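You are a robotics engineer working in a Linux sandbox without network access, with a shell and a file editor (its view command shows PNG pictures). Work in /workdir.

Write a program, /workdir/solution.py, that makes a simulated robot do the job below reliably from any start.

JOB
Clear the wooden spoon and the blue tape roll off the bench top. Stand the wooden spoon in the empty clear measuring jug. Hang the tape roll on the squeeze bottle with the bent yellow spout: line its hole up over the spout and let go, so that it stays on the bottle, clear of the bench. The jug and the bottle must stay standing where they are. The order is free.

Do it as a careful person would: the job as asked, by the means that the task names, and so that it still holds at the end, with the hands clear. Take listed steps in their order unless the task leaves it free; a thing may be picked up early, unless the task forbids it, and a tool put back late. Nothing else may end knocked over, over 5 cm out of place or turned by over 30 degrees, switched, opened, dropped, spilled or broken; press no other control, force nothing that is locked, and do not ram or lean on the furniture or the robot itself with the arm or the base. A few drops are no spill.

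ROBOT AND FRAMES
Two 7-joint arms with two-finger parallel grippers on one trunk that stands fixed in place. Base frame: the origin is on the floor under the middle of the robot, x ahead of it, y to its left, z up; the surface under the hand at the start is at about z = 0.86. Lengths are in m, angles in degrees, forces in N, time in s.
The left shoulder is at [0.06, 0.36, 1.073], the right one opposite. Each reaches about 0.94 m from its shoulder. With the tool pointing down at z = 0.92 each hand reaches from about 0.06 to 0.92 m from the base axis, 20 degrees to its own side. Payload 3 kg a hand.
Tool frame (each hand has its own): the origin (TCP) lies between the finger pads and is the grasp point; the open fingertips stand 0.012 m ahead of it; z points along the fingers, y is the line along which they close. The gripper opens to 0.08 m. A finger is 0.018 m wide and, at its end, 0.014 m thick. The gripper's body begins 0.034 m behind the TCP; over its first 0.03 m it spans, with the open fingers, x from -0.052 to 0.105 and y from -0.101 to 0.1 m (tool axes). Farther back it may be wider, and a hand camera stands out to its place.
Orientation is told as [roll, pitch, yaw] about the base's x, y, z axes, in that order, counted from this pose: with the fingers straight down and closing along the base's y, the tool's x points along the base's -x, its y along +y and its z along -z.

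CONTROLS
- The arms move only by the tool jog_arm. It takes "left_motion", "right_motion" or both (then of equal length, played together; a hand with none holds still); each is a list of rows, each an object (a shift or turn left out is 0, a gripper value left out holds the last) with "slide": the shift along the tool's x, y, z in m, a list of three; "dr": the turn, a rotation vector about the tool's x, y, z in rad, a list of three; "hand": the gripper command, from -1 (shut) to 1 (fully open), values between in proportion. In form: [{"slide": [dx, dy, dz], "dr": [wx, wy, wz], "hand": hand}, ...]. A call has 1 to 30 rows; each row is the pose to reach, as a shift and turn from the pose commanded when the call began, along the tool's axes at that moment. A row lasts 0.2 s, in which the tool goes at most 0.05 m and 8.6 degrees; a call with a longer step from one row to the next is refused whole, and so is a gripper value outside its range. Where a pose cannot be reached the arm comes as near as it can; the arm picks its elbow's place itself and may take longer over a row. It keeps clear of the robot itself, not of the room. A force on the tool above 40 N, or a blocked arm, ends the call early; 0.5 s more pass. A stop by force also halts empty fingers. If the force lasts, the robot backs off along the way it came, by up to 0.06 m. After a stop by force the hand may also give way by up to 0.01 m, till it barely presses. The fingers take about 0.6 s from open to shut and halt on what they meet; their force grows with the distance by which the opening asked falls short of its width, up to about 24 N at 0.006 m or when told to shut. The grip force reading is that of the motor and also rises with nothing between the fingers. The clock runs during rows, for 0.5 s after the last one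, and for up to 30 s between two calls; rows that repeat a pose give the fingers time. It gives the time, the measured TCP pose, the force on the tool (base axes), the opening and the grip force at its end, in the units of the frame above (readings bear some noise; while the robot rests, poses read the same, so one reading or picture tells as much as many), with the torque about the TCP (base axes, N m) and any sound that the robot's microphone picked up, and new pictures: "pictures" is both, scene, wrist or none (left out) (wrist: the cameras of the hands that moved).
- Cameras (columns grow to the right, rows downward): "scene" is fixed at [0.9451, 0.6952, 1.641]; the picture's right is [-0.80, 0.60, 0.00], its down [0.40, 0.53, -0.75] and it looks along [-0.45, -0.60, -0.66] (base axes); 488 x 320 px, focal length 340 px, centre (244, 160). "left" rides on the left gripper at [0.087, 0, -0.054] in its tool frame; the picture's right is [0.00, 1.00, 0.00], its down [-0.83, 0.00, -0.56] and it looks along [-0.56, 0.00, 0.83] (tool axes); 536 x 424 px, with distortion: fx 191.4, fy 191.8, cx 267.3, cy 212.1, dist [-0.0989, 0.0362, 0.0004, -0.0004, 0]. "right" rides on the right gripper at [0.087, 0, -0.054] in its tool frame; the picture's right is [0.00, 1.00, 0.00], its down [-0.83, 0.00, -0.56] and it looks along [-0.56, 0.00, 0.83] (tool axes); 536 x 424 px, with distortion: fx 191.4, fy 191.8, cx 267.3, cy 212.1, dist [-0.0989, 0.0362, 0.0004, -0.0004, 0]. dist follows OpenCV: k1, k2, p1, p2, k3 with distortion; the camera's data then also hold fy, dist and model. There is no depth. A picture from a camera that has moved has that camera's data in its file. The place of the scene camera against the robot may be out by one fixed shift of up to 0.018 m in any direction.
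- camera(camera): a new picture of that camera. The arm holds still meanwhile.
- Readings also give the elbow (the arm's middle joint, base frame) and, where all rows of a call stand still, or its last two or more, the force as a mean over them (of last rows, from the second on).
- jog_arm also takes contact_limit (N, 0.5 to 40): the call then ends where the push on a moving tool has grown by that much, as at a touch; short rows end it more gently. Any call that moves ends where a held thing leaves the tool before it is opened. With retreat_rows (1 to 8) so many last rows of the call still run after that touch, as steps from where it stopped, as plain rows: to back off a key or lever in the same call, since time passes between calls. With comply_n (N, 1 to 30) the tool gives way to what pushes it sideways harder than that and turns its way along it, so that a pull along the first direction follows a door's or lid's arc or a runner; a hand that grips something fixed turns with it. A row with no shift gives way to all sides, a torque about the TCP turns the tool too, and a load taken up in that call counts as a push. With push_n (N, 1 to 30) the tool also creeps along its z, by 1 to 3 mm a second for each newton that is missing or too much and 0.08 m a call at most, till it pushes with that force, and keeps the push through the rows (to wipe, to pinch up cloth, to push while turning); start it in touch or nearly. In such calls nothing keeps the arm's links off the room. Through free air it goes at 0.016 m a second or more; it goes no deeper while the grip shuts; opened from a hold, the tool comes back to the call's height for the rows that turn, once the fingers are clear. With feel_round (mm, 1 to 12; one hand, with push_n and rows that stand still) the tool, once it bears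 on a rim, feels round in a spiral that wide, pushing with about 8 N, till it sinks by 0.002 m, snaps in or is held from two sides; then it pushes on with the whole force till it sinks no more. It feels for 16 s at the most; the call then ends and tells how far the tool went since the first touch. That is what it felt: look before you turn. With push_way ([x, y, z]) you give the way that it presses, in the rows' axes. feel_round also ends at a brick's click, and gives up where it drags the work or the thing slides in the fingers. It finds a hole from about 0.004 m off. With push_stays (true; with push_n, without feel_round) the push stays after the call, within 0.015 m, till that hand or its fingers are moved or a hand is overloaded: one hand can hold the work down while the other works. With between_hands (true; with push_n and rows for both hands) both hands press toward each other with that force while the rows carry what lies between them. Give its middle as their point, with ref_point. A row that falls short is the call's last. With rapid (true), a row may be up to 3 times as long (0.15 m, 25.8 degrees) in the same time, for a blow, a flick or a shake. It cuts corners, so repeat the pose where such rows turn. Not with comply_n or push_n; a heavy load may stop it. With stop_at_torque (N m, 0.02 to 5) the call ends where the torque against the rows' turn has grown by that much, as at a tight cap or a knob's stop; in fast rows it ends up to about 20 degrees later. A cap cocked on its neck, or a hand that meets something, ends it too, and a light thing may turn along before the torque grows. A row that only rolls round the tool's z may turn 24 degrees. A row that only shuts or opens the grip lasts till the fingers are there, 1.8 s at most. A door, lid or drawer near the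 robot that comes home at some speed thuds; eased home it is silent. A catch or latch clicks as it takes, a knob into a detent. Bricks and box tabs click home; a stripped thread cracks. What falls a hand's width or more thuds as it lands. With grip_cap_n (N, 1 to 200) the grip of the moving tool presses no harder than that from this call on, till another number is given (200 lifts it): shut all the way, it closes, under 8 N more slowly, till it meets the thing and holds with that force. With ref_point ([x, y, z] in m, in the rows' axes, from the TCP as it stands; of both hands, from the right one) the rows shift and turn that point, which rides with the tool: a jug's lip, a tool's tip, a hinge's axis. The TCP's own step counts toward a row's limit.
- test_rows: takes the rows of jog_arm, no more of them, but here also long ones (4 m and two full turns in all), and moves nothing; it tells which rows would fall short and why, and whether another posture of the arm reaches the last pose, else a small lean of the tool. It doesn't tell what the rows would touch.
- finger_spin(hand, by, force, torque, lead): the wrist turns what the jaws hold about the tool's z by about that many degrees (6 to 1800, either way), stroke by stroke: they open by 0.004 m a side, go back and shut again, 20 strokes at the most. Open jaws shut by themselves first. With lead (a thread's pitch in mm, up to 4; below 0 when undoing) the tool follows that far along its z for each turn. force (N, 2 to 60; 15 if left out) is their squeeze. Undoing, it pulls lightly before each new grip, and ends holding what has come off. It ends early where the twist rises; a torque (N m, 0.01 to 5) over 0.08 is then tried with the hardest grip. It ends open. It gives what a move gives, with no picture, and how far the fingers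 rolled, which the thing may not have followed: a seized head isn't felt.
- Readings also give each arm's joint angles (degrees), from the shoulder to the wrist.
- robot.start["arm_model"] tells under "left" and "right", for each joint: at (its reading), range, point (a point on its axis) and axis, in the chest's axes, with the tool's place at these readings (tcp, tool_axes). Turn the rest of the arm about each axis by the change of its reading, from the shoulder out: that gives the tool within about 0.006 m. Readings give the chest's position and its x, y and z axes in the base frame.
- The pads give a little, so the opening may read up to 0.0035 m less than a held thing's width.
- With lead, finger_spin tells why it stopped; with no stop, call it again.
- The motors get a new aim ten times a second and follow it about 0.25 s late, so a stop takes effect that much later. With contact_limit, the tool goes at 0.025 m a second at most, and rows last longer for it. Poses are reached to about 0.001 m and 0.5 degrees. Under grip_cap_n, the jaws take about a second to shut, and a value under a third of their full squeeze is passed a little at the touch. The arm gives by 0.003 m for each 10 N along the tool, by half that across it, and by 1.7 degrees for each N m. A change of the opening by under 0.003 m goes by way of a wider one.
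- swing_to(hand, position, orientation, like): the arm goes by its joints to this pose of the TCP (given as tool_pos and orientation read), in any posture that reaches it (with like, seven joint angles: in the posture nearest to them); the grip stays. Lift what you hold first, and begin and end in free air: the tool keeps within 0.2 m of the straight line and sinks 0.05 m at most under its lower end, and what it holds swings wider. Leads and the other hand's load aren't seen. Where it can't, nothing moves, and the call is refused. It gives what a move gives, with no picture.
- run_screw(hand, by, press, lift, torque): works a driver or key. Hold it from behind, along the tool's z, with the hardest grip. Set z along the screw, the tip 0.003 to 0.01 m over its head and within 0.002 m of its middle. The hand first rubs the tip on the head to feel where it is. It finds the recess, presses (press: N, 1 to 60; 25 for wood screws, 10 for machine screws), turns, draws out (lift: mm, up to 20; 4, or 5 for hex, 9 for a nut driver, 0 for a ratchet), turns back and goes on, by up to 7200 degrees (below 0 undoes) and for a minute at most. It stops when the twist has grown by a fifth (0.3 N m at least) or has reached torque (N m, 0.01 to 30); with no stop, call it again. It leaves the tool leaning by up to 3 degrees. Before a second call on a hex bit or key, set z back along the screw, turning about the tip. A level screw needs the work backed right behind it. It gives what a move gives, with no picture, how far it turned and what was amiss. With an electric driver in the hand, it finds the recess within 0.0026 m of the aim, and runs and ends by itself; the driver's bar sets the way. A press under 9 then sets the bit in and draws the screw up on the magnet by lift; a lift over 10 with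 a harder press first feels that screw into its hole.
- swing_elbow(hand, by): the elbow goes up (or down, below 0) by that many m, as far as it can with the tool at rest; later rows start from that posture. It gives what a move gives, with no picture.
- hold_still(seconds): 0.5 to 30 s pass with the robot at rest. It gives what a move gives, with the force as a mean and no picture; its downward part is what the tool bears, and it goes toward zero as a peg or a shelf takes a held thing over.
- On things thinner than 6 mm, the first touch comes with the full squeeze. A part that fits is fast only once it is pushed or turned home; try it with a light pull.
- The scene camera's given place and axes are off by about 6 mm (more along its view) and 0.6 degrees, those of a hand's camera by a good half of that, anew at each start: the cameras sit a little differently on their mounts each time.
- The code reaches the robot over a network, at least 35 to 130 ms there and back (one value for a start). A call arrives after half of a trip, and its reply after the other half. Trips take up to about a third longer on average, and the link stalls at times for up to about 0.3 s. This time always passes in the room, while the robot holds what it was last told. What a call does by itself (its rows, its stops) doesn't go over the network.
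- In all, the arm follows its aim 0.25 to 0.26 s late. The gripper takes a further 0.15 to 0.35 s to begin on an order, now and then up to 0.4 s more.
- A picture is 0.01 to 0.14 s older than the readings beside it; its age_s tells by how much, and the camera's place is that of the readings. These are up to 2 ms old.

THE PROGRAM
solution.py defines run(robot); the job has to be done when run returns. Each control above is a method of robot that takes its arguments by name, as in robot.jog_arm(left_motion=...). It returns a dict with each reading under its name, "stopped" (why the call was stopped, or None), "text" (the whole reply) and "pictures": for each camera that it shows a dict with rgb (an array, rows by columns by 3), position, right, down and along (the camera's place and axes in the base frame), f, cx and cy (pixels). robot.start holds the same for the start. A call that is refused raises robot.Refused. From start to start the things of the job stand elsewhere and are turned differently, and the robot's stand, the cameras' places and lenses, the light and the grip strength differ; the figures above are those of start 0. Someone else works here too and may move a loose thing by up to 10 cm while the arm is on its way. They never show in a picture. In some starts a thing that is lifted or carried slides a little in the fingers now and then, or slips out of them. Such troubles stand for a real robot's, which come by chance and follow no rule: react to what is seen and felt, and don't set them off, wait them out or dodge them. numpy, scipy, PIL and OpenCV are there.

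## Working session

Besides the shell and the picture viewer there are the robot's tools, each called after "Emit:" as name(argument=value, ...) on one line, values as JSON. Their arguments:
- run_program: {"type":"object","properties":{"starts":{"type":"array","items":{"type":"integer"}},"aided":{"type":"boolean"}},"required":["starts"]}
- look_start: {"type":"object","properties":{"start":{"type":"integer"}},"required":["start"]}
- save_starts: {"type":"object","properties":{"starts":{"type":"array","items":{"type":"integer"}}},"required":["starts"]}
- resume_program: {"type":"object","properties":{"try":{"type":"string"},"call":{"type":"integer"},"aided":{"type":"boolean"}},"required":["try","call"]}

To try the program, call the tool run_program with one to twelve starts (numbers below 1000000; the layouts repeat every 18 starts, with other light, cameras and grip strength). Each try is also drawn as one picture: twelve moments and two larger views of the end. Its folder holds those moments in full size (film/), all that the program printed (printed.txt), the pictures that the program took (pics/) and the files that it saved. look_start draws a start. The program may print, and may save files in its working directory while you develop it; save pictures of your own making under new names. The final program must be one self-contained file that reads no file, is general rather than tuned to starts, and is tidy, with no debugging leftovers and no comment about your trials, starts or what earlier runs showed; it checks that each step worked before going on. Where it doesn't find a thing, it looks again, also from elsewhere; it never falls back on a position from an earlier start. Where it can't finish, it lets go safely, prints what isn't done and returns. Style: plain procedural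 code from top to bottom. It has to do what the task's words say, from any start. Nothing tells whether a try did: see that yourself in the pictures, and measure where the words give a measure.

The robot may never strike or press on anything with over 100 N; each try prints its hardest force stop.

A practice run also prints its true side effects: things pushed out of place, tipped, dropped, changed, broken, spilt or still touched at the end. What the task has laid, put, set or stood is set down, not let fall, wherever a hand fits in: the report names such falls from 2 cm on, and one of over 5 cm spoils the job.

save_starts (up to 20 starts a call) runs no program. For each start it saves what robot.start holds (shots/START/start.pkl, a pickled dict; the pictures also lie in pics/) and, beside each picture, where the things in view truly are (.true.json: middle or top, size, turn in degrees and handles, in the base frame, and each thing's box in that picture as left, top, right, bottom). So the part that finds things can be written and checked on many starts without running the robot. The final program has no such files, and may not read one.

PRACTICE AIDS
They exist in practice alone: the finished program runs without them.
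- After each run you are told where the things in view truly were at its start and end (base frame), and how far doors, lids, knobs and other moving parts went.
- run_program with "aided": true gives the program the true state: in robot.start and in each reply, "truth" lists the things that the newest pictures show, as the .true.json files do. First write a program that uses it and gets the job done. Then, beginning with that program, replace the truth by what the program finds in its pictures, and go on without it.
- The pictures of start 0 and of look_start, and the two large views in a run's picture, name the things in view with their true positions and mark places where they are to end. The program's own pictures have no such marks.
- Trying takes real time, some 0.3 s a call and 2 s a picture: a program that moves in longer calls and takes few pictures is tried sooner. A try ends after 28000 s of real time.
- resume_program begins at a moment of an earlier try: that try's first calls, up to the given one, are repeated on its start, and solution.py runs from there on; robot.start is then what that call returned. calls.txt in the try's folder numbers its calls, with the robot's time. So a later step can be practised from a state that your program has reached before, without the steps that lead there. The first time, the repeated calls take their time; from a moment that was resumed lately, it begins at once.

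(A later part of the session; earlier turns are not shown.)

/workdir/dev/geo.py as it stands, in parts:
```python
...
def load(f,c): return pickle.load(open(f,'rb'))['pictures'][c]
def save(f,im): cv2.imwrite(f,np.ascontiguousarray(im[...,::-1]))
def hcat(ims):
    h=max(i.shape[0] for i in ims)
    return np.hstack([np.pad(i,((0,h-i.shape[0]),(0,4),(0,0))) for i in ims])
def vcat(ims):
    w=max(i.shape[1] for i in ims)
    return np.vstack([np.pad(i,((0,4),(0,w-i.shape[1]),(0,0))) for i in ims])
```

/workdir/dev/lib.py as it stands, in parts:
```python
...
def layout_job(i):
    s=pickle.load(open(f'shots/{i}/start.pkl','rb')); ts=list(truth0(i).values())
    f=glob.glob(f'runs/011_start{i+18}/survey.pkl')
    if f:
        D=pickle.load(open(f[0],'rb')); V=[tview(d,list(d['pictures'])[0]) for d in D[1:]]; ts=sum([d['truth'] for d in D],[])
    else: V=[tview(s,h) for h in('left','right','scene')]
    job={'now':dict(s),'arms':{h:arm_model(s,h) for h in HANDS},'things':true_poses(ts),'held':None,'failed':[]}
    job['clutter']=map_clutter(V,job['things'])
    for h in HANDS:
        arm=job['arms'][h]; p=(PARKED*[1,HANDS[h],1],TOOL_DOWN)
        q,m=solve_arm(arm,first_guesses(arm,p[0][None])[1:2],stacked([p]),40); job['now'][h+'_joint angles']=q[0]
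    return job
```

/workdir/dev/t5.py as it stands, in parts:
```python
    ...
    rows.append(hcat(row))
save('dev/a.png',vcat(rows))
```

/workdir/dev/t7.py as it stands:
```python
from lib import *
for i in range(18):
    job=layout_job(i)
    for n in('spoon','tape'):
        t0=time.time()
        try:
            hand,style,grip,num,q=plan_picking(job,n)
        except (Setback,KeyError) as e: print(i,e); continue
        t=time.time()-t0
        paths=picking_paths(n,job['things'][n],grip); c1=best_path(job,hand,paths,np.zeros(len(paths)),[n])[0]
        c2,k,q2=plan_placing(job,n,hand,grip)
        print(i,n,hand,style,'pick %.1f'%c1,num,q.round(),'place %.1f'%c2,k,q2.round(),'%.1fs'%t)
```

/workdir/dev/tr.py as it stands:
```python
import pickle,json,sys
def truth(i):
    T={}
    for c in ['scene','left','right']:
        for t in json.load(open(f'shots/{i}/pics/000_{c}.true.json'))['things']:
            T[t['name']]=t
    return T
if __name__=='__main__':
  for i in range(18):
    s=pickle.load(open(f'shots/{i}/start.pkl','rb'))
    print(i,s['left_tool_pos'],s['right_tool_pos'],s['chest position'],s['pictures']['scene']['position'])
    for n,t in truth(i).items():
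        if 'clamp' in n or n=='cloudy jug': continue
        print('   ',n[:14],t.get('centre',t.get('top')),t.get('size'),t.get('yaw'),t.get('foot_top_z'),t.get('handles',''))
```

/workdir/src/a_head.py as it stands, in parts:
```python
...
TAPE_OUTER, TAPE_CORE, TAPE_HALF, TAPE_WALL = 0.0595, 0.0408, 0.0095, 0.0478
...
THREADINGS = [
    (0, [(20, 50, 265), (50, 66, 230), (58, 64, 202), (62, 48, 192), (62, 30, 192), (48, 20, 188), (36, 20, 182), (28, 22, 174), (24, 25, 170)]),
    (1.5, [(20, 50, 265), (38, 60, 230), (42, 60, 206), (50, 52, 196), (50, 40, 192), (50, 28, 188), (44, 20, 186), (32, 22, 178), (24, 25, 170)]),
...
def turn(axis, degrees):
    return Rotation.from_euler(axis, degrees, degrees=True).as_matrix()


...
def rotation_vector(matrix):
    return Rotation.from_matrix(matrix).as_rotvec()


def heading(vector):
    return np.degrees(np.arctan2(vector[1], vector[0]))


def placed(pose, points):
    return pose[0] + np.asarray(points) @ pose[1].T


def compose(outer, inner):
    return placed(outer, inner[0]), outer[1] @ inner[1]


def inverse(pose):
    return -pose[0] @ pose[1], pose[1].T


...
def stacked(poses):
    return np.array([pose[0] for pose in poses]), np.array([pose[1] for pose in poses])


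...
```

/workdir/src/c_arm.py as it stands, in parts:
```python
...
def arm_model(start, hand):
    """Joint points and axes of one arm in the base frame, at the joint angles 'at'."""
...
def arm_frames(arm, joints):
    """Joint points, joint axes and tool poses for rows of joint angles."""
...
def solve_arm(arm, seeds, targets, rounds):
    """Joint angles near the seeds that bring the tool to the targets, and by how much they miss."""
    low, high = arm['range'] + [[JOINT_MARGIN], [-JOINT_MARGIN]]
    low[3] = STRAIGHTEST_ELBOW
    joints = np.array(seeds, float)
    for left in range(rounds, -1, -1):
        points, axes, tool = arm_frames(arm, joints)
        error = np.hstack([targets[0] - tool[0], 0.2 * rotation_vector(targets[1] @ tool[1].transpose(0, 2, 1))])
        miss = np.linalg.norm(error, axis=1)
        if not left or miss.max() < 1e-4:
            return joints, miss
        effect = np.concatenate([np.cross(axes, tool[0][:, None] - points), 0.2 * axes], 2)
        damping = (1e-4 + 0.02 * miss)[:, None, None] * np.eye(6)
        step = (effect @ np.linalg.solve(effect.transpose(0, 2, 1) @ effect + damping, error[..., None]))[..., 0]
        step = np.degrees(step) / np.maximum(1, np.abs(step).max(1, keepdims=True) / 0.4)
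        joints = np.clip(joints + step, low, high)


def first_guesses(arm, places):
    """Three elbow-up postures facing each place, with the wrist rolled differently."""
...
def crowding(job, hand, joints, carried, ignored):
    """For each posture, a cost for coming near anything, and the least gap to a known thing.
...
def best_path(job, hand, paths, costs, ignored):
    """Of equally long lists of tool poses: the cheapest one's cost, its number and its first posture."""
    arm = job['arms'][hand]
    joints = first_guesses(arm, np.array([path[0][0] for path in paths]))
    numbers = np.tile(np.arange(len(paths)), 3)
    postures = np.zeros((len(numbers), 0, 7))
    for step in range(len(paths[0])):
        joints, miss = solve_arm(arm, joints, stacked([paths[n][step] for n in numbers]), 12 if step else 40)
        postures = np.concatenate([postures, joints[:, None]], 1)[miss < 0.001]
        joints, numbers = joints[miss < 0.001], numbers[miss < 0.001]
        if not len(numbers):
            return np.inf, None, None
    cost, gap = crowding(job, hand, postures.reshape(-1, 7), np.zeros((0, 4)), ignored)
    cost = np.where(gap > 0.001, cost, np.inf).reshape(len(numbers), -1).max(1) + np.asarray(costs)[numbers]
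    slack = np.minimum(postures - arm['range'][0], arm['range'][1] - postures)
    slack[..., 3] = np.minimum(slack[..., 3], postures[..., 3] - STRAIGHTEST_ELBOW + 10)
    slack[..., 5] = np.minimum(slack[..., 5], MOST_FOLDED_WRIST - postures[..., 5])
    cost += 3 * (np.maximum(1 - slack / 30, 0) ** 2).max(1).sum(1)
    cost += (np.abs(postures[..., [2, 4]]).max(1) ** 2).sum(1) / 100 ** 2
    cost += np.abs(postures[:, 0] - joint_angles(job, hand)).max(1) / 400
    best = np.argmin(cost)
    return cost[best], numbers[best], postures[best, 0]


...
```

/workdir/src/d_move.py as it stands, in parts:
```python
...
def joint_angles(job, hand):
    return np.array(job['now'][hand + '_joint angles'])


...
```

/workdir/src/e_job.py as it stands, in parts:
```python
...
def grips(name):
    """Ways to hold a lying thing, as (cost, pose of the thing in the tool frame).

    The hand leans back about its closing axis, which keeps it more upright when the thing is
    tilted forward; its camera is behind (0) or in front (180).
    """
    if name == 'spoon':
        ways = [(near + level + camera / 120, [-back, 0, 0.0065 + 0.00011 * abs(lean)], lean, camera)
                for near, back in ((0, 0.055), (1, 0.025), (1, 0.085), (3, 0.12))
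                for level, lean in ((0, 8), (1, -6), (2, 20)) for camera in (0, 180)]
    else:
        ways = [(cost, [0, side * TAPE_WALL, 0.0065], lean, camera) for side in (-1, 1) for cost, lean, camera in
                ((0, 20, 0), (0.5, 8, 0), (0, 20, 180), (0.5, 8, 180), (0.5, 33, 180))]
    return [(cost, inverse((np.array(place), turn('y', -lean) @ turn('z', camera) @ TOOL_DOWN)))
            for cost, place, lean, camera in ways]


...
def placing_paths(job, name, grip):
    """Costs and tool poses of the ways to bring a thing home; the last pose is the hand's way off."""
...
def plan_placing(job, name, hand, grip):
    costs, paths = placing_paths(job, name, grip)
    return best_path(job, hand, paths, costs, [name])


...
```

```bash
cd /workdir && cat > dev/t8.py <<'EOF'
from lib import *
for i in (7,9,16,1):
    job=layout_job(i); print(i,{n:(p[0][:2],round(heading(p[1][:,0]))) for n,p in job['things'].items()})
    for hand in HANDS:
      arm=job['arms'][hand]
      for side,(lean,cam) in itertools.product((-1,1),((20,0),(20,180),(33,180),(42,180))):
        grip=inverse((np.array([0, side * TAPE_WALL, 0.0065]), turn('y', -lean) @ turn('z', cam) @ TOOL_DOWN))
        costs,paths=placing_paths(job,'tape',grip); out=[]
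        for path in paths:
            best=None
            for g in first_guesses(arm,path[0][0][None]):
                q=g[None]; M=[];Q=[]
                for p in path:
                    q,m=solve_arm(arm,q,stacked([p]),40); M.append(m[0]);Q.append(q[0])
                if best is None or max(M)<max(best[0]): best=(M,Q)
            c,g=crowding(job,hand,np.array(best[1]),np.zeros((0,4)),['tape'])
            out.append('miss %3d@%d gap %3d@%d'%(1000*max(best[0]),np.argmax(best[0]),1000*g.min(),g.argmin()))
        if hand=='left': print(hand,side,lean,cam,' | '.join(out))
EOF
python3 dev/t8.py
```

```text
7 {'spoon': (array([0.589, 0.099]), 113), 'tape': (array([0.862, 0.377]), 0), 'bottle': (array([0.738, 0.163]), 1), 'jug': (array([ 0.751, -0.391]), 113)}
left -1 20 0 miss 202@2 gap -33@2 | miss 167@3 gap -32@3 | miss 129@2 gap -25@4
left -1 20 180 miss 202@2 gap -33@2 | miss 167@3 gap -32@3 | miss 129@2 gap -25@4
left -1 33 180 miss 163@2 gap -32@2 | miss 121@3 gap -24@3 | miss  65@2 gap -12@3
left -1 42 180 miss 132@2 gap -25@4 | miss  77@3 gap -12@4 | miss   0@9 gap  -2@8
left 1 20 0 miss 185@2 gap -32@2 | miss 146@3 gap -32@3 | miss 102@2 gap  -9@3
left 1 20 180 miss 185@2 gap -32@2 | miss 146@3 gap -32@3 | miss 102@2 gap  -9@3
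left 1 33 180 miss 142@2 gap -32@3 | miss  91@3 gap  -7@4 | miss   0@9 gap  -2@8
left 1 42 180 miss 104@2 gap -17@3 | miss  17@3 gap  -2@8 | miss   0@2 gap  -2@8
9 {'spoon': (array([ 0.653, -0.141]), -87), 'tape': (array([0.654, 0.317]), 0), 'bottle': (array([0.639, 0.162]), 0), 'jug': (array([ 0.537, -0.403]), -92)}
left -1 20 0 miss 113@2 gap -14@3 | miss  53@3 gap  -4@3 | miss   0@2 gap   0@8
left -1 20 180 miss 113@2 gap -14@3 | miss  52@3 gap  -3@3 | miss   0@2 gap   0@8
left -1 33 180 miss  43@2 gap  -2@8 | miss   0@9 gap  -2@8 | miss   0@9 gap  -2@8
left -1 42 180 miss   0@7 gap  -2@8 | miss   0@3 gap  -2@8 | miss   0@9 gap  -2@8
left 1 20 0 miss  84@2 gap -13@4 | miss   0@2 gap   0@8 | miss   0@2 gap   0@8
left 1 20 180 miss  84@2 gap -13@4 | miss   0@3 gap   0@8 | miss   0@2 gap   0@8
left 1 33 180 miss   0@6 gap  -2@8 | miss   0@9 gap  -2@8 | miss   0@9 gap  -2@8
left 1 42 180 miss   0@7 gap  -2@8 | miss   0@3 gap  -2@8 | miss   0@9 gap  -2@8
16 {'spoon': (array([0.619, 0.064]), -4), 'tape': (array([0.865, 0.418]), 0), 'bottle': (array([0.651, 0.362]), -13), 'jug': (array([ 0.718, -0.347]), 52)}
left -1 20 0 miss  65@2 gap -11@3 | miss   0@1 gap   0@8 | miss   0@2 gap   0@8
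left -1 20 180 miss  65@2 gap -10@3 | miss   0@1 gap   0@8 | miss   0@2 gap   0@8
left -1 33 180 miss   0@9 gap  -2@8 | miss   0@3 gap  -2@8 | miss   0@0 gap  -2@8
left -1 42 180 miss   0@7 gap  -2@8 | miss   0@8 gap  -2@8 | miss   0@9 gap  -2@8
left 1 20 0 miss  89@2 gap  -8@4 | miss   0@4 gap   0@8 | miss   0@2 gap   0@8
left 1 20 180 miss  89@2 gap  -8@4 | miss   0@4 gap   0@8 | miss   0@2 gap   0@8
left 1 33 180 miss   0@0 gap  -2@8 | miss   0@9 gap  -2@8 | miss   0@9 gap  -2@8
left 1 42 180 miss   0@7 gap  -2@8 | miss   0@9 gap  -2@8 | miss   0@9 gap  -2@8
1 {'spoon': (array([ 0.783, -0.043]), -97), 'tape': (array([0.611, 0.215]), 0), 'bottle': (array([0.771, 0.175]), 59), 'jug': (array([ 0.607, -0.212]), 15)}
left -1 20 0 miss 137@2 gap -29@5 | miss 120@3 gap -26@6 | miss 107@1 gap -23@4
left -1 20 180 miss 137@2 gap -29@5 | miss 120@3 gap -26@6 | miss 107@1 gap -23@4
left -1 33 180 miss 121@2 gap -25@4 | miss 100@3 gap -18@5 | miss  83@1 gap -11@6
left -1 42 180 miss 107@2 gap -21@4 | miss  83@3 gap -11@4 | miss  63@1 gap  -8@4
left 1 20 0 miss   0@3 gap   0@8 | miss   0@3 gap   0@8 | miss   0@1 gap   0@8
left 1 20 180 miss   0@3 gap   0@8 | miss   0@7 gap   0@8 | miss   0@3 gap   0@8
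left 1 33 180 miss   0@2 gap  -2@8 | miss   0@7 gap  -2@8 | miss   0@0 gap  -2@8
left 1 42 180 miss   0@6 gap  -2@8 | miss   0@7 gap  -2@8 | miss   0@5 gap  -2@8
```

```bash
cd /workdir && python3 - <<'EOF'
s=open('src/c_arm.py').read()
s=s.replace("""        damping = (1e-4""","""        wish = (effect @ error[..., None])[..., 0]
        effect[((joints <= low) & (wish < 0)) | ((joints >= high) & (wish > 0))] = 0
        damping = (1e-4""")
s=s.replace("cost = np.where(gap > 0.001, cost, np.inf)","cost = np.where(gap > 0, cost, np.inf)")
open('src/c_arm.py','w').write(s)
s=open('src/e_job.py').read()
s=s.replace("[0, side * TAPE_WALL, 0.0065]","[0, side * TAPE_WALL, 0.008]").replace("(0.5, 33, 180))]","(0.5, 32, 180), (2, 41, 180))]")
open('src/e_job.py','w').write(s)
s=open('src/a_head.py').read()
s=s.replace("(24, 25, 170)","(24, 25, 172)").replace("(28, 22, 174)","(28, 22, 176)")
s=s.replace("(28, 22, 176), (24, 25, 172)])]","""(28, 22, 176), (24, 25, 172)]),
    (10, [(20, 40, 265), (25, 42, 228), (27, 42, 208), (28, 36, 196), (28, 29, 189), (27, 26, 184), (26, 25, 180), (25, 25, 176), (24, 25, 172)])]""")
open('src/a_head.py','w').write(s)
EOF
python3 dev/t7.py | grep -v spoon
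cat > dev/hook.py <<'EOF'


# ======== development wrapper
import pickle as _pk, time as _tm
_run=run; _LOG=[]; _SH=[]; _J={}
def _log(*a): _LOG.append(' '.join(str(x) for x in a))
class _Spy:
    def __init__(s,r): s.r=r; s.start=r.start; s.Refused=r.Refused; s.last=r.start; s.truth={}; s.n=0
    def jog_arm(s,**k):
        s.n+=1; s.last=s.r.jog_arm(**k)
        if s.last['stopped']: _log('STOP',s.n,s.last['t'],s.last['stopped'])
        return s.last
    def __getattr__(s,n):
        def f(**k):
            s.n+=1; r=getattr(s.r,n)(**k)
            if n=='camera':
                d={a:b for a,b in s.last.items() if a!='pictures'}; d['pictures']=r['pictures']; d['truth']=r.get('truth'); d['n']=s.n
                j=_J['job']; d['held']=j['held'] and dict(j['held']); d['things']=dict(j['things']); d['cam']=dict(j['camera_error']); _SH.append(d)
                s.truth={t['name']:t for t in r.get('truth') or []}
            return r
        return f
_N={'spoon':'wooden spoon','tape':'masking tape roll','bottle':'wash bottle','jug':'cloudy measuring jug'}
def _err(job,name,pose):
    t=job['robot'].truth.get(_N[name])
    if not t or pose is None: return ''
    c={'spoon':[0,0,.002],'tape':[0,0,0],'bottle':[.015,0,.1045],'jug':[-.0135,0,.0545]}[name]
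    return 'err %s'%np.round(1000*(placed(pose,c)-t['centre'])).astype(int)
def _wrap(name,after):
    f=globals()[name]
    def g(*a,**k):
        r=f(*a,**k); after(r,*a,**k); return r
    globals()[name]=g
_r=lambda x,n=3:np.round(x,n)
_pt=globals()['tool_pose']
def tool_pose(job,hand): _J['job']=job; return _pt(job,hand)
_wrap('plan_picking',lambda r,job,name:_log('plan',name,r[0],'style',r[1],'path',r[3],_r(r[4],0),'t',job['now']['t']))
_wrap('travel',lambda r,job,hand,goal:np.abs(joint_angles(job,hand)-goal).max()>8 and _log('  posture off',hand,_r(joint_angles(job,hand)-goal,0)))
_wrap('locate',lambda r,job,v,name,area:_log('  locate',name,r and _r(r[0]),_J.get('sc')))
for _f in ('find_spoon','find_tape','find_bottle','find_jug'): _wrap(_f,lambda r,*a:_J.__setitem__('sc',[round(r[1],2)]))
for _f in ('find_standing_spoon','find_hanging_tape'): _wrap(_f,lambda r,*a:_J['sc'].append(round(r[1],2)))
_wrap('fit_held',lambda r,v,name,last:_log('  held',name,'s%.2f'%r[1],_r(1000*r[0][0],1),'turn',_r(np.degrees(rotation_vector(r[0][1]@last[1].T)),1),'w',v['opening'],_err(_J['job'],name,compose(_pt(_J['job'],_J['job']['hand']),r[0]))))
_wrap('refit',lambda r,v,name,g:len(v)==1 and _log('  refit',_J['job']['robot'].n,name,'s%.2f'%r[1],_r(1000*(r[0][0]-g[0])[:2],1),round(heading((g[1].T@r[0][1])[:,0]),1),_err(_J['job'],name,r[0])))
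_bh=bring_home
def bring_home(job):
    h=job['held']; c,n,q=plan_placing(job,h['name'],h['hand'],h['pose']); _log('place %.1f'%c,n,q is not None and _r(q,0)); _bh(job)
_SHORT=[]
def print(*a): _log('>>',*a); _SHORT.append(' '.join(map(str,a))+' @%d'%_J['job']['robot'].n)
def run(robot):
    import builtins
    try: _run(_Spy(robot))
    finally:
        _pk.dump({'start':dict(robot.start),'shots':_SH},open('shots.pkl','wb')); open('log.txt','w').write('\n'.join(_LOG)+'\n')
        builtins.print('\n'.join(_SHORT))
EOF
cat > dev/mk.sh <<'EOF'
#!/bin/bash
cd /workdir
cat src/[a-z]_*.py > solution.py
[ "$1" = final ] || cat dev/hook.py >> solution.py
python3 -c "import ast;ast.parse(open('solution.py').read())" && wc -l solution.py
EOF
bash dev/mk.sh
```

```text
0 tape left 6 pick 0.2 1 [ -4.   6.  -6. 135.  -3.  19.   8.] place 3.6 0 [ 19.   8.   4. 100.  -0.  73. -77.] 0.9s
1 tape left 8 pick 0.1 11 [ 11.  22.   9. 102.  -2.  76.   6.] place 4.1 0 [  -6.   31.   23.   68.  -12.   83. -106.] 1.0s
2 tape left 8 pick 0.1 9 [  1.  -1.  10. 134. -12.  64. -27.] place 3.6 0 [  5.  -1.   9. 111.   0.  70. -80.] 1.2s
3 tape left 8 pick 0.2 7 [  3.  17.  -1. 112. -22.  60. -60.] place 3.7 0 [ 10.   0.   8. 109.  -0.  71. -48.] 0.9s
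4 tape left 6 pick 0.2 1 [ -9.   5.  -5. 137.  -0.  18.   2.] place 3.7 0 [  18.   -2.   -4.  112.   -0.   70. -105.] 0.8s
5 tape left 2 pick 0.2 14 [-9. 37.  7. 78.  5. 83. 26.] place 3.6 0 [ 16.  23.  18.  79.  -7.  79. -75.] 0.8s
6 tape left 8 pick 0.2 5 [ 13.  28. -14.  99. -17.  51. -94.] place 3.6 0 [  2.  16.  16.  89.  -4.  76. -72.] 0.8s
7 tape left 10 pick 0.3 4 [  16.   39.  -19.   86.  -24.   44. -102.] place 10.4 2 [  11.   29.    1.   73.   -3.   67. -166.] 0.7s
8 tape left 0 pick 0.2 22 [-10.  16.   5. 119.  20.  30. -51.] place 3.5 0 [ 15.  -2.   3. 112.   0.  70.  30.] 0.9s
9 tape left 10 pick 0.3 14 [-3. 37.  8. 80. 13. 91. 31.] place 4.5 0 [  14.    9.    0.  101.   -3.   58. -164.] 0.9s
10 tape left 8 pick 0.2 5 [ 15.  22. -14. 107. -19.  49. -91.] place 3.6 0 [  7.  24.   5.  77.  -2.  79. -79.] 0.8s
11 tape left 2 pick 0.1 12 [ -8.  12.  -5. 117.  -3.  71. -11.] place 3.6 0 [  2.  34.   5.  61.  -3.  85. -83.] 0.9s
12 tape left 6 pick 0.2 1 [  2.  14.  -9. 123.  -2.  23.  10.] place 3.7 0 [  19.   -0.    5.  109.    0.   71. -102.] 0.9s
13 tape left 0 pick 0.3 22 [ 22.  47. -18.  70.  27.  47. -34.] place 3.9 0 [   3.   -1.   -2.  111.   -0.   70. -139.] 0.8s
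14 tape left 2 pick 0.2 12 [ 2. 31.  9. 88. -1. 81. 10.] place 3.7 0 [ -9. -16.   3. 127.   1.  69. -51.] 1.1s
15 tape left 8 pick 0.3 9 [ -9.  48.  12.  60. -23.  87. -40.] place 3.6 0 [  -4.   -1.    7.  111.    0.   70. -151.] 0.8s
16 tape left 0 pick 1.3 18 [  -7.   49.   -3.   61.   23.   75. -106.] place 4.9 1 [-2. 14.  8. 92. -2. 75. -7.] 0.7s
17 tape left 6 pick 0.2 19 [-20.  27.  12.  98.  18.  55. -95.] place 3.7 0 [  22.   -1.   -5.  110.   -0.   70. -105.] 0.8s
1046 solution.py
```

Emit:
run_program(starts=[3], aided=true)

```text
start 3: the program ran to its end; ended at 463 s after 265 calls; force stops 0; side effects: none; picture: runs/013_start3/film.png
truly, at the start (base frame, m): wooden spoon middle [0.636, -0.007, 0.868], turned -17.0 degrees; cloudy jug top [0.617, -0.42, 0.864], turned 50.0 degrees; masking tape roll middle [0.693, 0.394, 0.869], turned -100.0 degrees; wash bottle middle [0.65, 0.164, 0.965], turned -67.0 degrees; cloudy measuring jug middle [0.608, -0.43, 0.915], turned 50.0 degrees; upright clamp handle middle [0.907, 0.069, 1.062], slid to 0.0 (shut 0.0, open -0.043)
truly, at the end (base frame, m): wooden spoon middle [0.583, -0.015, 0.868], turned -16.0 degrees; cloudy jug top [0.617, -0.42, 0.864], turned 50.0 degrees; masking tape roll middle [0.683, 0.394, 0.869], turned -102.0 degrees; wash bottle middle [0.65, 0.164, 0.965], turned -67.0 degrees; middle clamp middle [0.856, -0.047, 0.816], turned 52.0 degrees; upright clamp middle [0.879, 0.067, 0.872], turned -89.0 degrees; upright clamp pad middle [0.918, 0.068, 0.882], slid to 0.0001 (shut -0.058, open 0.042); upright clamp screw middle [0.918, 0.068, 0.986], turned to 7.3 degrees (shut 0.0, open 3700.0); upright clamp handle middle [0.907, 0.069, 1.062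], slid to 0.0 (shut 0.0, open -0.043); middle clamp screw middle [0.89, -0.074, 0.702], turned to 7.3 degrees (shut 0.0, open 3700.0); right clamp middle [0.868, -0.273, 0.816], turned 98.0 degrees; cloudy measuring jug middle [0.608, -0.43, 0.915], turned 50.0 degrees
truly, parts that move: upright clamp handle slides from 0 (shut) to -43 (open) mm: 0 at the start, 0 to 0 on the way, 0 at the end; upright clamp screw turns from 0 (shut) to 3700 (open) degrees: 7.3 at the start, 7.3 to 7.3 on the way, 7.3 at the end; upright clamp pad slides from -58 (shut) to 42 (open) mm: 0.1 at the start, 0.1 to 0.1 on the way, 0.1 at the end; dispenser trigger turns from 0 (shut) to 8 (open) degrees: -0 at the start, -0 to -0 on the way, -0 at the end; upper belt switch turns from -50 (shut) to 50 (open) degrees: 0 at the start, 0 to 0 on the way, 0 at the end; lower belt switch turns from -50 (shut) to 50 (open) degrees: 0 at the start, 0 to 0 on the way, 0 at the end; belt speed switch turns from -45 (shut) to 45 (open) degrees: -45 at the start, -45 to -45 on the way, -45 at the end; middle clamp screw turns from 0 (shut) to 3700 (open) degrees: 7.3 at the start, 7.3 to 7.3 on the way, 7.3 at the end
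Setback: the spoon is not in the fingers @23
Setback: the jug is not where it was @50
Setback: the jug has been moved @53
Setback: the jug is not where it was @56
Setback: the jug is not where it was @59
Setback: the jug is not where it was @62
Setback: the jug has been moved @65
Setback: the jug is not where it was @68
Setback: the jug is not where it was @71
Setback: the jug is not where it was @74
Setback: the tape is not in the fingers @100
Setback: the bottle is not where it was @127
Setback: the bottle is not where it was @130
Setback: the bottle is not where it was @133
Setback: the bottle is not where it was @136
Setback: the bottle is not where it was @139
Setback: the bottle is not where it was @142
Setback: the bottle is not where it was @145
Setback: the bottle is not where it was @148
Setback: the bottle is not where it was @151
Setback: the left hand ended 0.005 m short (out of reach) @157
Setback: the spoon is not in the fingers @180
Setback: the spoon has been moved @200
Setback: the spoon has been moved @208
Setback: the spoon has been moved @216
Setback: the spoon has been moved @224
Setback: the spoon has been moved @232
Setback: the spoon has been moved @240
Setback: the spoon has been moved @248
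Setback: the spoon has been moved @256
Setback: the spoon has been moved @264
Not done: the spoon is not at the jug. @265
Not done: the tape is not at the bottle. @265
```

```bash
cd /workdir && wc -l src/*; head -40 runs/013_start3/log.txt; grep -n -A22 'plan tape' runs/013_start3/log.txt | head -40; tail -32 runs/013_start3/log.txt | head -16
```

```text
  133 src/a_head.py
  326 src/b_vision.py
  187 src/c_arm.py
  103 src/d_move.py
  244 src/e_job.py
  993 total
  posture off left [ 34.  -4. -24.  -0. -13.   2.  13.]
  posture off right [ 30.  -3. -21.  -0. -11.   1.  11.]
  posture off left [-6.  0. 10. -1. -5. -0.  2.]
  posture off left [ 28.  -2. -19.  -1. -10.   2.  11.]
  posture off right [-8.  0. 13. -0. -6. -0.  3.]
  posture off right [ 23.  -2. -16.   0.  -8.   1.   9.]
  locate jug [ 0.617 -0.418  0.86 ] [np.float64(0.28)]
  locate bottle [0.656 0.151 0.86 ] [np.float64(0.51)]
  locate spoon [ 0.638 -0.006  0.866] [np.float64(0.67)]
  locate tape [0.694 0.395 0.869] [np.float64(0.82)]
plan spoon right style 0 path 0 [ 37.  21.  -1. 109.  -9.  47.  59.] t 30.7
  posture off right [-20.   1.  22.  -0. -11.   2.   7.]
  refit 17 spoon s0.60 [-2.6  0.5] 0.2 err [-1  2  0]
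  refit 19 spoon s0.48 [-0.1 -0.7] -0.1 err [-1  1  0]
STOP 20 44.2 stopped in row 5 (right hand): the force on the tool changed by as much as was asked; the commanded pose now lies on the row's line, as far along as the tool got
  refit 21 spoon s0.38 [0.1 0.3] 0.1 err [-1  1  0]
  refit 21 spoon s0.38 [ 2.1 -0.6] -1.2 err [-1  1  0]
  refit 21 spoon s0.35 [-2.8 -0.2] -0.3 err [-75  23   0]
  locate spoon [ 0.635 -0.006  0.866] [np.float64(0.38)]
STOP 23 48.0 stopped in row 8 (right hand): the held thing left the tool; the commanded pose is now the measured one
>> Setback: the spoon is not in the fingers
  posture off right [ 26.  -2. -19.   0.  -9.   1.   9.]
  posture off left [-9. -0. 15.  0. -8. -1.  3.]
  posture off left [ 21.  -1. -16.  -1.  -8.   1.   7.]
  posture off right [-10.  -0.  17.   1.  -8.  -0.   4.]
  posture off right [ 19.  -1. -13.  -0.  -7.   0.   7.]
  locate jug [ 0.617 -0.418  0.86 ] [np.float64(0.28)]
  locate bottle [0.656 0.151 0.86 ] [np.float64(0.51)]
  locate spoon [ 0.638 -0.004  0.866] [np.float64(0.68), np.float64(0.1)]
  locate tape [0.694 0.395 0.869] [np.float64(0.82)]
plan spoon right style 12 path 0 [ 40.  18.  -1. 112.  -9.  46.  63.] t 79.0
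  posture off right [-24.   2.  25.  -1. -11.   2.   7.]
  refit 40 spoon s0.59 [-3.  1.] 0.5 err [-1  2  0]
  refit 42 spoon s0.50 [-0.5 -0.3] -0.1 err [-1  2  0]
  refit 44 spoon s0.48 [-0.5 -0.1] -0.1 err [-2  2  0]
  held spoon s0.55 [-84.4   0.8  22. ] turn [-0.   0.6 -0.1] w 0.0111 err [-1  1 -1]
place 0.3 4 [-15.   7.   2.  94.  43. 107.  59.]
  held spoon s0.72 [-84.    0.4  12. ] turn [ 0.  -2.9  0. ] w 0.0111 err [ 4 -8  9]
  refit 50 jug s0.02 [ 2.5 -1.5] 0.0 err [ 3  0 -1]
  locate jug None [np.float64(0.11)]
96:plan tape left style 2 path 14 [-16.  29.   8.  91.   4.  79.  20.] t 178.2
97-  refit 94 tape s0.97 [-1.5 -1.5] 0.0 err [ 0 -1  0]
98-  refit 96 tape s0.95 [-0.1 -0.2] 0.0 err [ 0 -1  0]
99-  refit 98 tape s0.89 [-0.1 -0.2] 0.0 err [-1 -1  0]
100-STOP 100 194.7 stopped in row 9 (left hand): the held thing left the tool; the commanded pose is now the measured one
101->> Setback: the tape is not in the fingers
102-  posture off left [ 16.  -1. -11.   0.  -6.   0.   6.]
103-  posture off left [-14.   1.  24.  -1. -11.  -0.   5.]
104-  posture off left [-8. -0. 10.  0. -3. -0.  2.]
105-  posture off left [11. -0. -8. -0. -4.  0.  4.]
106-  posture off right [-8.  0. 15. -0. -7. -1.  3.]
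107-  posture off right [ 22.  -2. -16.  -0.  -8.   1.   8.]
108-  locate jug [ 0.617 -0.418  0.86 ] [np.float64(0.28)]
109-  locate bottle [0.656 0.151 0.86 ] [np.float64(0.51)]
110-  locate spoon [ 0.64  -0.005  0.866] [np.float64(0.67), np.float64(0.04)]
111-  locate tape [0.686 0.396 0.869] [np.float64(0.81), np.float64(0.03)]
112:plan tape left style 8 path 12 [-6. 32.  9. 86. -4. 82.  4.] t 224.5
113-  refit 117 tape s0.96 [-2.2 -1.2] 0.0 err [-1 -1  0]
114-  refit 119 tape s0.94 [-0.5  0.3] 0.0 err [-1  0  0]
115-  refit 121 tape s0.93 [ 0.1 -0.1] 0.0 err [-1  0  0]
116-  held tape s0.98 [-0.4 47.6  7.9] turn [-0.2 -0.6 -0.1] w 0.0225 err [-1  0  1]
117-place 3.8 0 [  4.   4.   2. 113.  46.  51.  94.]
118-  posture off left [-9. -0.  9.  0. -1. -1.  0.]
119-  held tape s0.89 [-0.1 47.3 11.5] turn [0.  7.6 0. ] w 0.0213 err [ 1 -2  0]
120-  refit 127 bottle s0.00 [-6.9 -0.2] 1.7 err [-7  1  0]
121-  refit 127 bottle s0.06 [-2.8  1. ] 2.3 err [ 99 -45  -1]
122-  locate bottle None [np.float64(0.06)]
123->> Setback: the bottle is not where it was
124-place 3.5 0 [  7.   4.   0. 110.  35.  53. 102.]
125-  posture off left [-11.   0.  11.   0.  -1.  -0.   1.]
126-  held tape s0.92 [ 0.1 47.3 11.4] turn [ 0.1 -0.2  0. ] w 0.0213 err [ 2 -2  0]
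127-  refit 130 bottle s0.18 [-0.3 -0.5] -0.7 err [0 0 0]
128-  refit 130 bottle s0.19 [-0.   0.2] 1.6 err [ 11 -27   0]
129-  locate bottle None [np.float64(0.19)]
130->> Setback: the bottle is not where it was
131-place 3.5 0 [  6.   4.   0. 110.  36.  53. 102.]
132-  posture off left [-11.   0.  11.  -0.  -1.  -0.   1.]
133-  held tape s0.93 [ 0.2 47.2 11.1] turn [ 0.1 -0.   0. ] w 0.0213 err [ 1 -1  0]
134-  refit 133 bottle s0.18 [-0.  -0.7] 1.3 err [ 0  0 -1]
  locate spoon [ 0.592 -0.016  0.866] [np.float64(0.4), np.float64(0.0)]
>> Setback: the spoon has been moved
plan spoon right style 6 path 0 [ 36.  16.  -0. 115.  -9.  44.  57.] t 433.9
  posture off right [-26.   2.  27.  -0. -11.   2.   7.]
  refit 244 spoon s0.60 [-8.3  2.3] -0.2 err [1 1 0]
  refit 246 spoon s0.52 [ 0.5 -0.5] -0.1 err [1 1 0]
  refit 248 spoon s0.37 [ 1.8 -0.7] 0.1 err [3 0 0]
  refit 248 spoon s0.42 [-4.3  2.8] 0.4 err [10 -1  0]
  refit 248 spoon s0.35 [12.2 -2.9] 1.0 err [-60  17   0]
  locate spoon [ 0.593 -0.016  0.866] [np.float64(0.42), np.float64(0.0)]
>> Setback: the spoon has been moved
plan spoon right style 6 path 0 [ 36.  17.  -0. 115.  -9.  44.  57.] t 443.4
  posture off right [-25.   2.  26.  -0. -11.   2.   7.]
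  refit 252 spoon s0.60 [-8.1  2.7] -0.0 err [2 1 0]
  refit 254 spoon s0.53 [-2.4  0.2] -0.2 err [0 2 0]
STOP 255 450.8 stopped in row 5 (right hand): the force on the tool changed by as much as was asked; the commanded pose now lies on the row's line, as far along as the tool got
```

View /workdir/runs/013_start3/film.png

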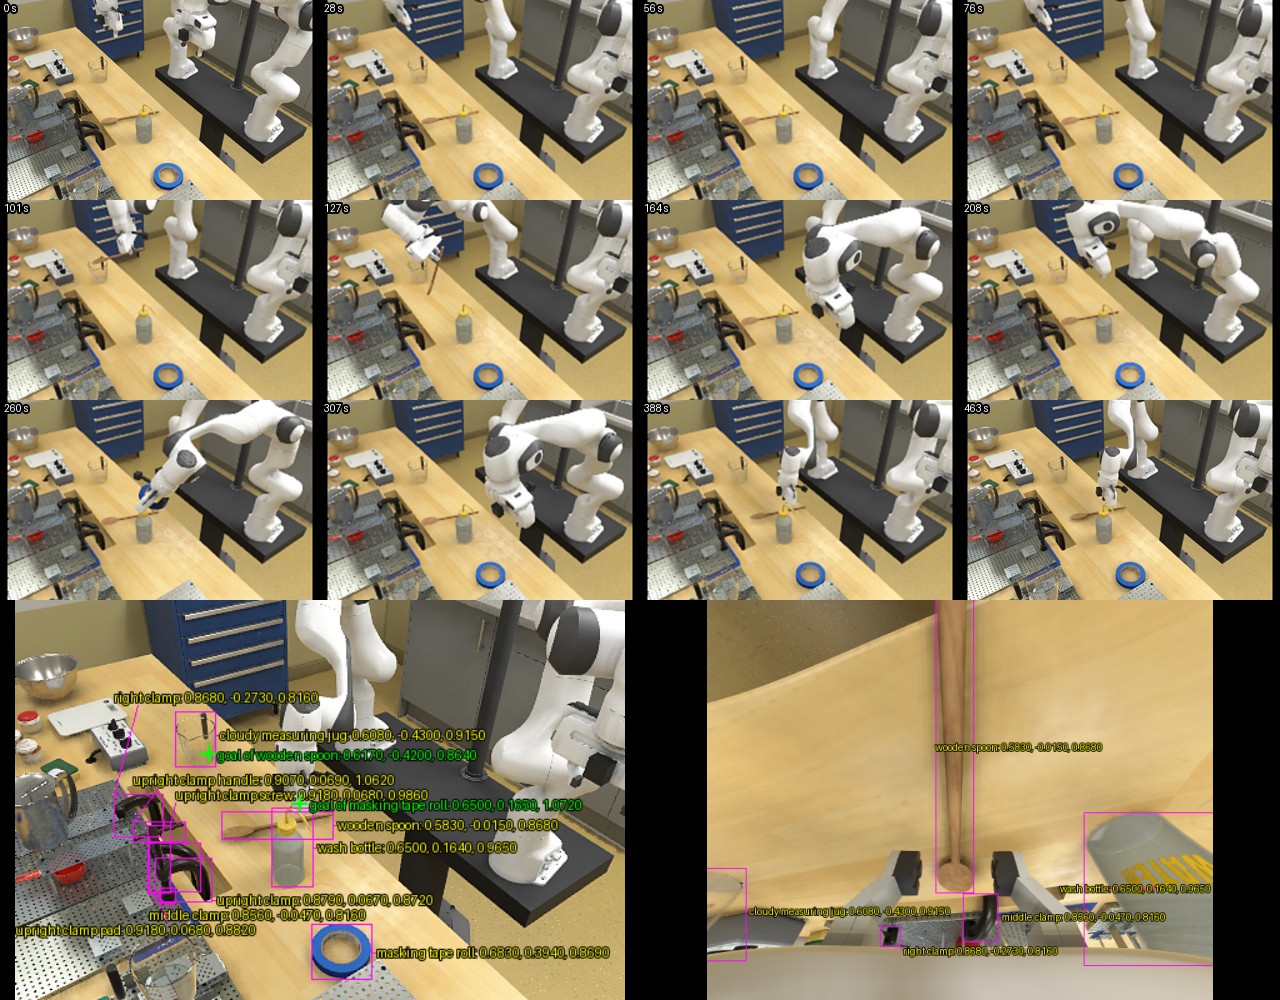

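```bash
cd /workdir && cat > dev/t9.py <<'EOF'
from lib import *
D=pickle.load(open('runs/013_start3/shots.pkl','rb'))
for h in HANDS:
    arm=arm_model(D['start'],h)
    Q=np.unique(np.round([d[h+'_joint angles'] for d in D['shots']]),axis=0)
    P,A,T=arm_frames(arm,Q); J=np.concatenate([np.cross(A,T[0][:,None]-P),A],2)
    N=np.array([np.linalg.svd(j.T)[2][-1] for j in J]); N*=np.sign(N[:,2:3])
    print(h,arm['at'])
    for q,n in list(zip(Q,N))[::2]: print(q,n.round(2),round(n@q,1),round(n@(q-arm['at']),1))
ims=[]
for n in (17,21,46,50,53,56,98,123,127,130,133,248):
    d=[d for d in D['shots'] if d['n']>=n][0]; h=list(d['pictures'])[0]; im=np.ascontiguousarray(d['pictures'][h]['rgb']).copy(); cv2.putText(im,str(d['n']),(5,20),0,0.7,(255,0,0),2); ims.append(cv2.resize(im,None,fx=.75,fy=.75,interpolation=cv2.INTER_AREA))
save('dev/a.png',vcat([hcat(ims[k:k+4]) for k in (0,4,8)]))
EOF
python3 dev/t9.py
```

```text
left [  9.02 -19.17   7.58 104.1    2.49  94.91  16.39]
[-38. -29.  -3. 118.  -1.  91. -40.] [-0.75  0.02  0.54  0.    0.26 -0.01 -0.27] 36.5 43.7
[-30. -29.  -8. 118.  -4.  91. -38.] [-0.75  0.05  0.54  0.01  0.27 -0.02 -0.27] 24.5 33.5
[-21. -30. -15. 118.  -8.  92. -34.] [-0.75  0.1   0.53  0.01  0.27 -0.05 -0.28] 9.1 21.2
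[-19.  20.  15.  70.  -6. 106.  -4.] [-0.58  0.05  0.77 -0.01 -0.23  0.02  0.15] 26.0 23.3
[-14. -31. -19. 118. -10.  92. -31.] [-0.74  0.13  0.51  0.01  0.29 -0.06 -0.3 ] -1.2 12.8
[-11.  18.   6.  72.  -4. 105.  -6.] [-0.6   0.02  0.76 -0.   -0.2   0.01  0.13] 12.5 10.0
[-11.  35.   3.  95.   6.  69.  18.] [-0.57  0.02  0.67  0.01 -0.4  -0.03  0.25] 9.6 8.9
[-9. 36. 12. 89. -6. 76.  5.] [-0.55  0.07  0.69 -0.01 -0.39  0.03  0.24] 21.0 17.0
[-8. 38. 12. 91. -7. 72.  5.] [-0.55  0.07  0.67 -0.01 -0.42  0.04  0.26] 21.3 16.8
[ -6.  19.  -2.  71.  -1. 105.  -8.] [-0.59 -0.01  0.77 -0.   -0.21  0.    0.14] 1.2 -1.3
[ -4.   4.  11. 110.  34.  53. 103.] [-0.7   0.01  0.72  0.01 -0.06 -0.02  0.04] 11.6 13.9
[ -4.   4.  11. 110.  35.  53. 103.] [-0.69  0.01  0.72  0.01 -0.06 -0.03  0.04] 11.5 13.9
[ -2.  18.  -7.  72.   0. 104.  -9.] [-0.6  -0.02  0.76 -0.   -0.21  0.    0.13] -5.8 -8.3
[ 10.  33.  21.  51.  -4. 111.  28.] [-0.43  0.09  0.78 -0.01 -0.4   0.02  0.18] 23.4 20.2
[ 15.  32.  12.  51.  -0. 110.  26.] [-0.45  0.05  0.79  0.   -0.38 -0.    0.18] 9.0 6.0
[ 20.  33.   3.  50.   4. 111.  24.] [-0.44  0.01  0.79  0.01 -0.39 -0.02  0.18] -4.9 -7.7
right [10.95  4.19  5.69 86.28 -0.42 89.54 16.64]
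[-20. -30. -16. 118.  -8.  91. -34.] [-0.74  0.1   0.52  0.01  0.28 -0.05 -0.28] 7.7 20.7
[-16. -31. -18. 118.  -9.  92. -32.] [-0.74  0.12  0.51  0.01  0.29 -0.06 -0.3 ] 2.1 15.8
[-12. -32. -21. 118. -11.  92. -31.] [-0.74  0.15  0.49  0.02  0.3  -0.07 -0.31] -4.8 10.2
[-12.   8.  -2.  94.  43. 108.  58.] [-0.67 -0.01  0.73  0.01 -0.07 -0.06  0.05] 1.3 7.7
[ -7.  18.   0.  71.  -2. 105.  -7.] [-0.59  0.    0.77 -0.   -0.2   0.01  0.13] 4.1 3.6
[ -6.  18.  -1.  72.  -2. 105.  -8.] [-0.6  -0.    0.76 -0.   -0.2   0.01  0.13] 2.6 2.1
[ -4.  19.  -4.  71.  -1. 105.  -8.] [-0.59 -0.01  0.77 -0.   -0.21  0.    0.14] -1.6 -2.1
[ -1.  -8.   8. 113.  41. 108.  54.] [-0.73 -0.01  0.68 -0.01  0.06  0.06 -0.06] 10.7 11.5
[ -1.  -7.   7. 112.  42. 110.  53.] [-0.73 -0.01  0.68 -0.01  0.05  0.05 -0.05] 9.7 10.8
[  8.  41.  12.  48.  41. 109.  78.] [-0.38  0.04  0.77  0.04 -0.47 -0.15  0.13] -15.1 -8.4
[ 10.  19.  27. 114. -20.  46.  65.] [-0.62  0.11  0.67 -0.02 -0.32  0.07  0.21] 34.9 29.2
[ 11.  19.  26. 114. -20.  46.  65.] [-0.62  0.1   0.67 -0.02 -0.32  0.07  0.21] 33.4 27.8
[11. 34.  9. 56. 35. 95. 86.] [-0.45  0.03  0.77  0.03 -0.42 -0.13  0.14] -9.8 -3.4
[ 12.  18.  25. 115. -20.  45.  65.] [-0.63  0.1   0.67 -0.02 -0.31  0.07  0.2 ] 31.0 25.8
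[ 12.  24.  27. 104.  -7.  58.  58.] [-0.59  0.12  0.67 -0.01 -0.35  0.03  0.23] 30.6 26.8
[ 13.  17.  25. 116. -19.  46.  66.] [-0.64  0.09  0.68 -0.02 -0.29  0.06  0.19] 29.1 24.5
[ 13.  23.  24. 117. -25.  39.  70.] [-0.6   0.11  0.63 -0.03 -0.39  0.1   0.25] 37.9 29.6
[ 13.  24.  25. 117. -25.  39.  70.] [-0.59  0.12  0.62 -0.03 -0.41  0.1   0.26] 39.8 31.0
[ 14.  23.  23. 117. -24.  39.  69.] [-0.6   0.11  0.63 -0.03 -0.39  0.1   0.25] 35.9 27.9
[ 14.  26.  22. 117. -28.  36.  72.] [-0.58  0.11  0.61 -0.04 -0.44  0.12  0.28] 40.3 30.4
[ 14.  27.  22. 116. -27.  36.  72.] [-0.57  0.11  0.6  -0.04 -0.45  0.12  0.29] 41.0 31.0
[ 14.  27.  23. 117. -28.  37.  72.] [-0.58  0.12  0.6  -0.04 -0.44  0.12  0.28] 42.0 31.6
[ 15.  26.  21. 117. -27.  36.  72.] [-0.58  0.11  0.61 -0.03 -0.44  0.11  0.28] 38.6 29.0
[ 15.  27.  22. 117. -27.  36.  72.] [-0.58  0.11  0.6  -0.04 -0.45  0.12  0.29] 40.4 30.4
[ 16.  20.  24. 111. -20.  48.  70.] [-0.62  0.1   0.67 -0.02 -0.32  0.07  0.21] 30.4 24.6
[ 16.  25.  24. 113. -25.  41.  74.] [-0.59  0.12  0.63 -0.03 -0.41  0.11  0.26] 38.8 29.9
[ 16.  34.  11.  48.   0. 112.  26.] [-0.42  0.05  0.79  0.   -0.41 -0.    0.18] 8.1 4.9
[ 17.  32.   9.  51.   2. 111.  25.] [-0.45  0.04  0.79  0.   -0.38 -0.01  0.18] 3.6 1.2
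[ 18.  28.  22. 114. -28.  38.  76.] [-0.57  0.12  0.6  -0.04 -0.45  0.12  0.28] 40.7 30.1
[ 18.  32.   7.  51.   2. 111.  25.] [-0.45  0.03  0.79  0.   -0.38 -0.01  0.18] 1.3 -1.1
[ 21.  32.   1.  51.   5. 111.  23.] [-0.45  0.    0.79  0.01 -0.38 -0.02  0.18] -8.3 -9.8
```

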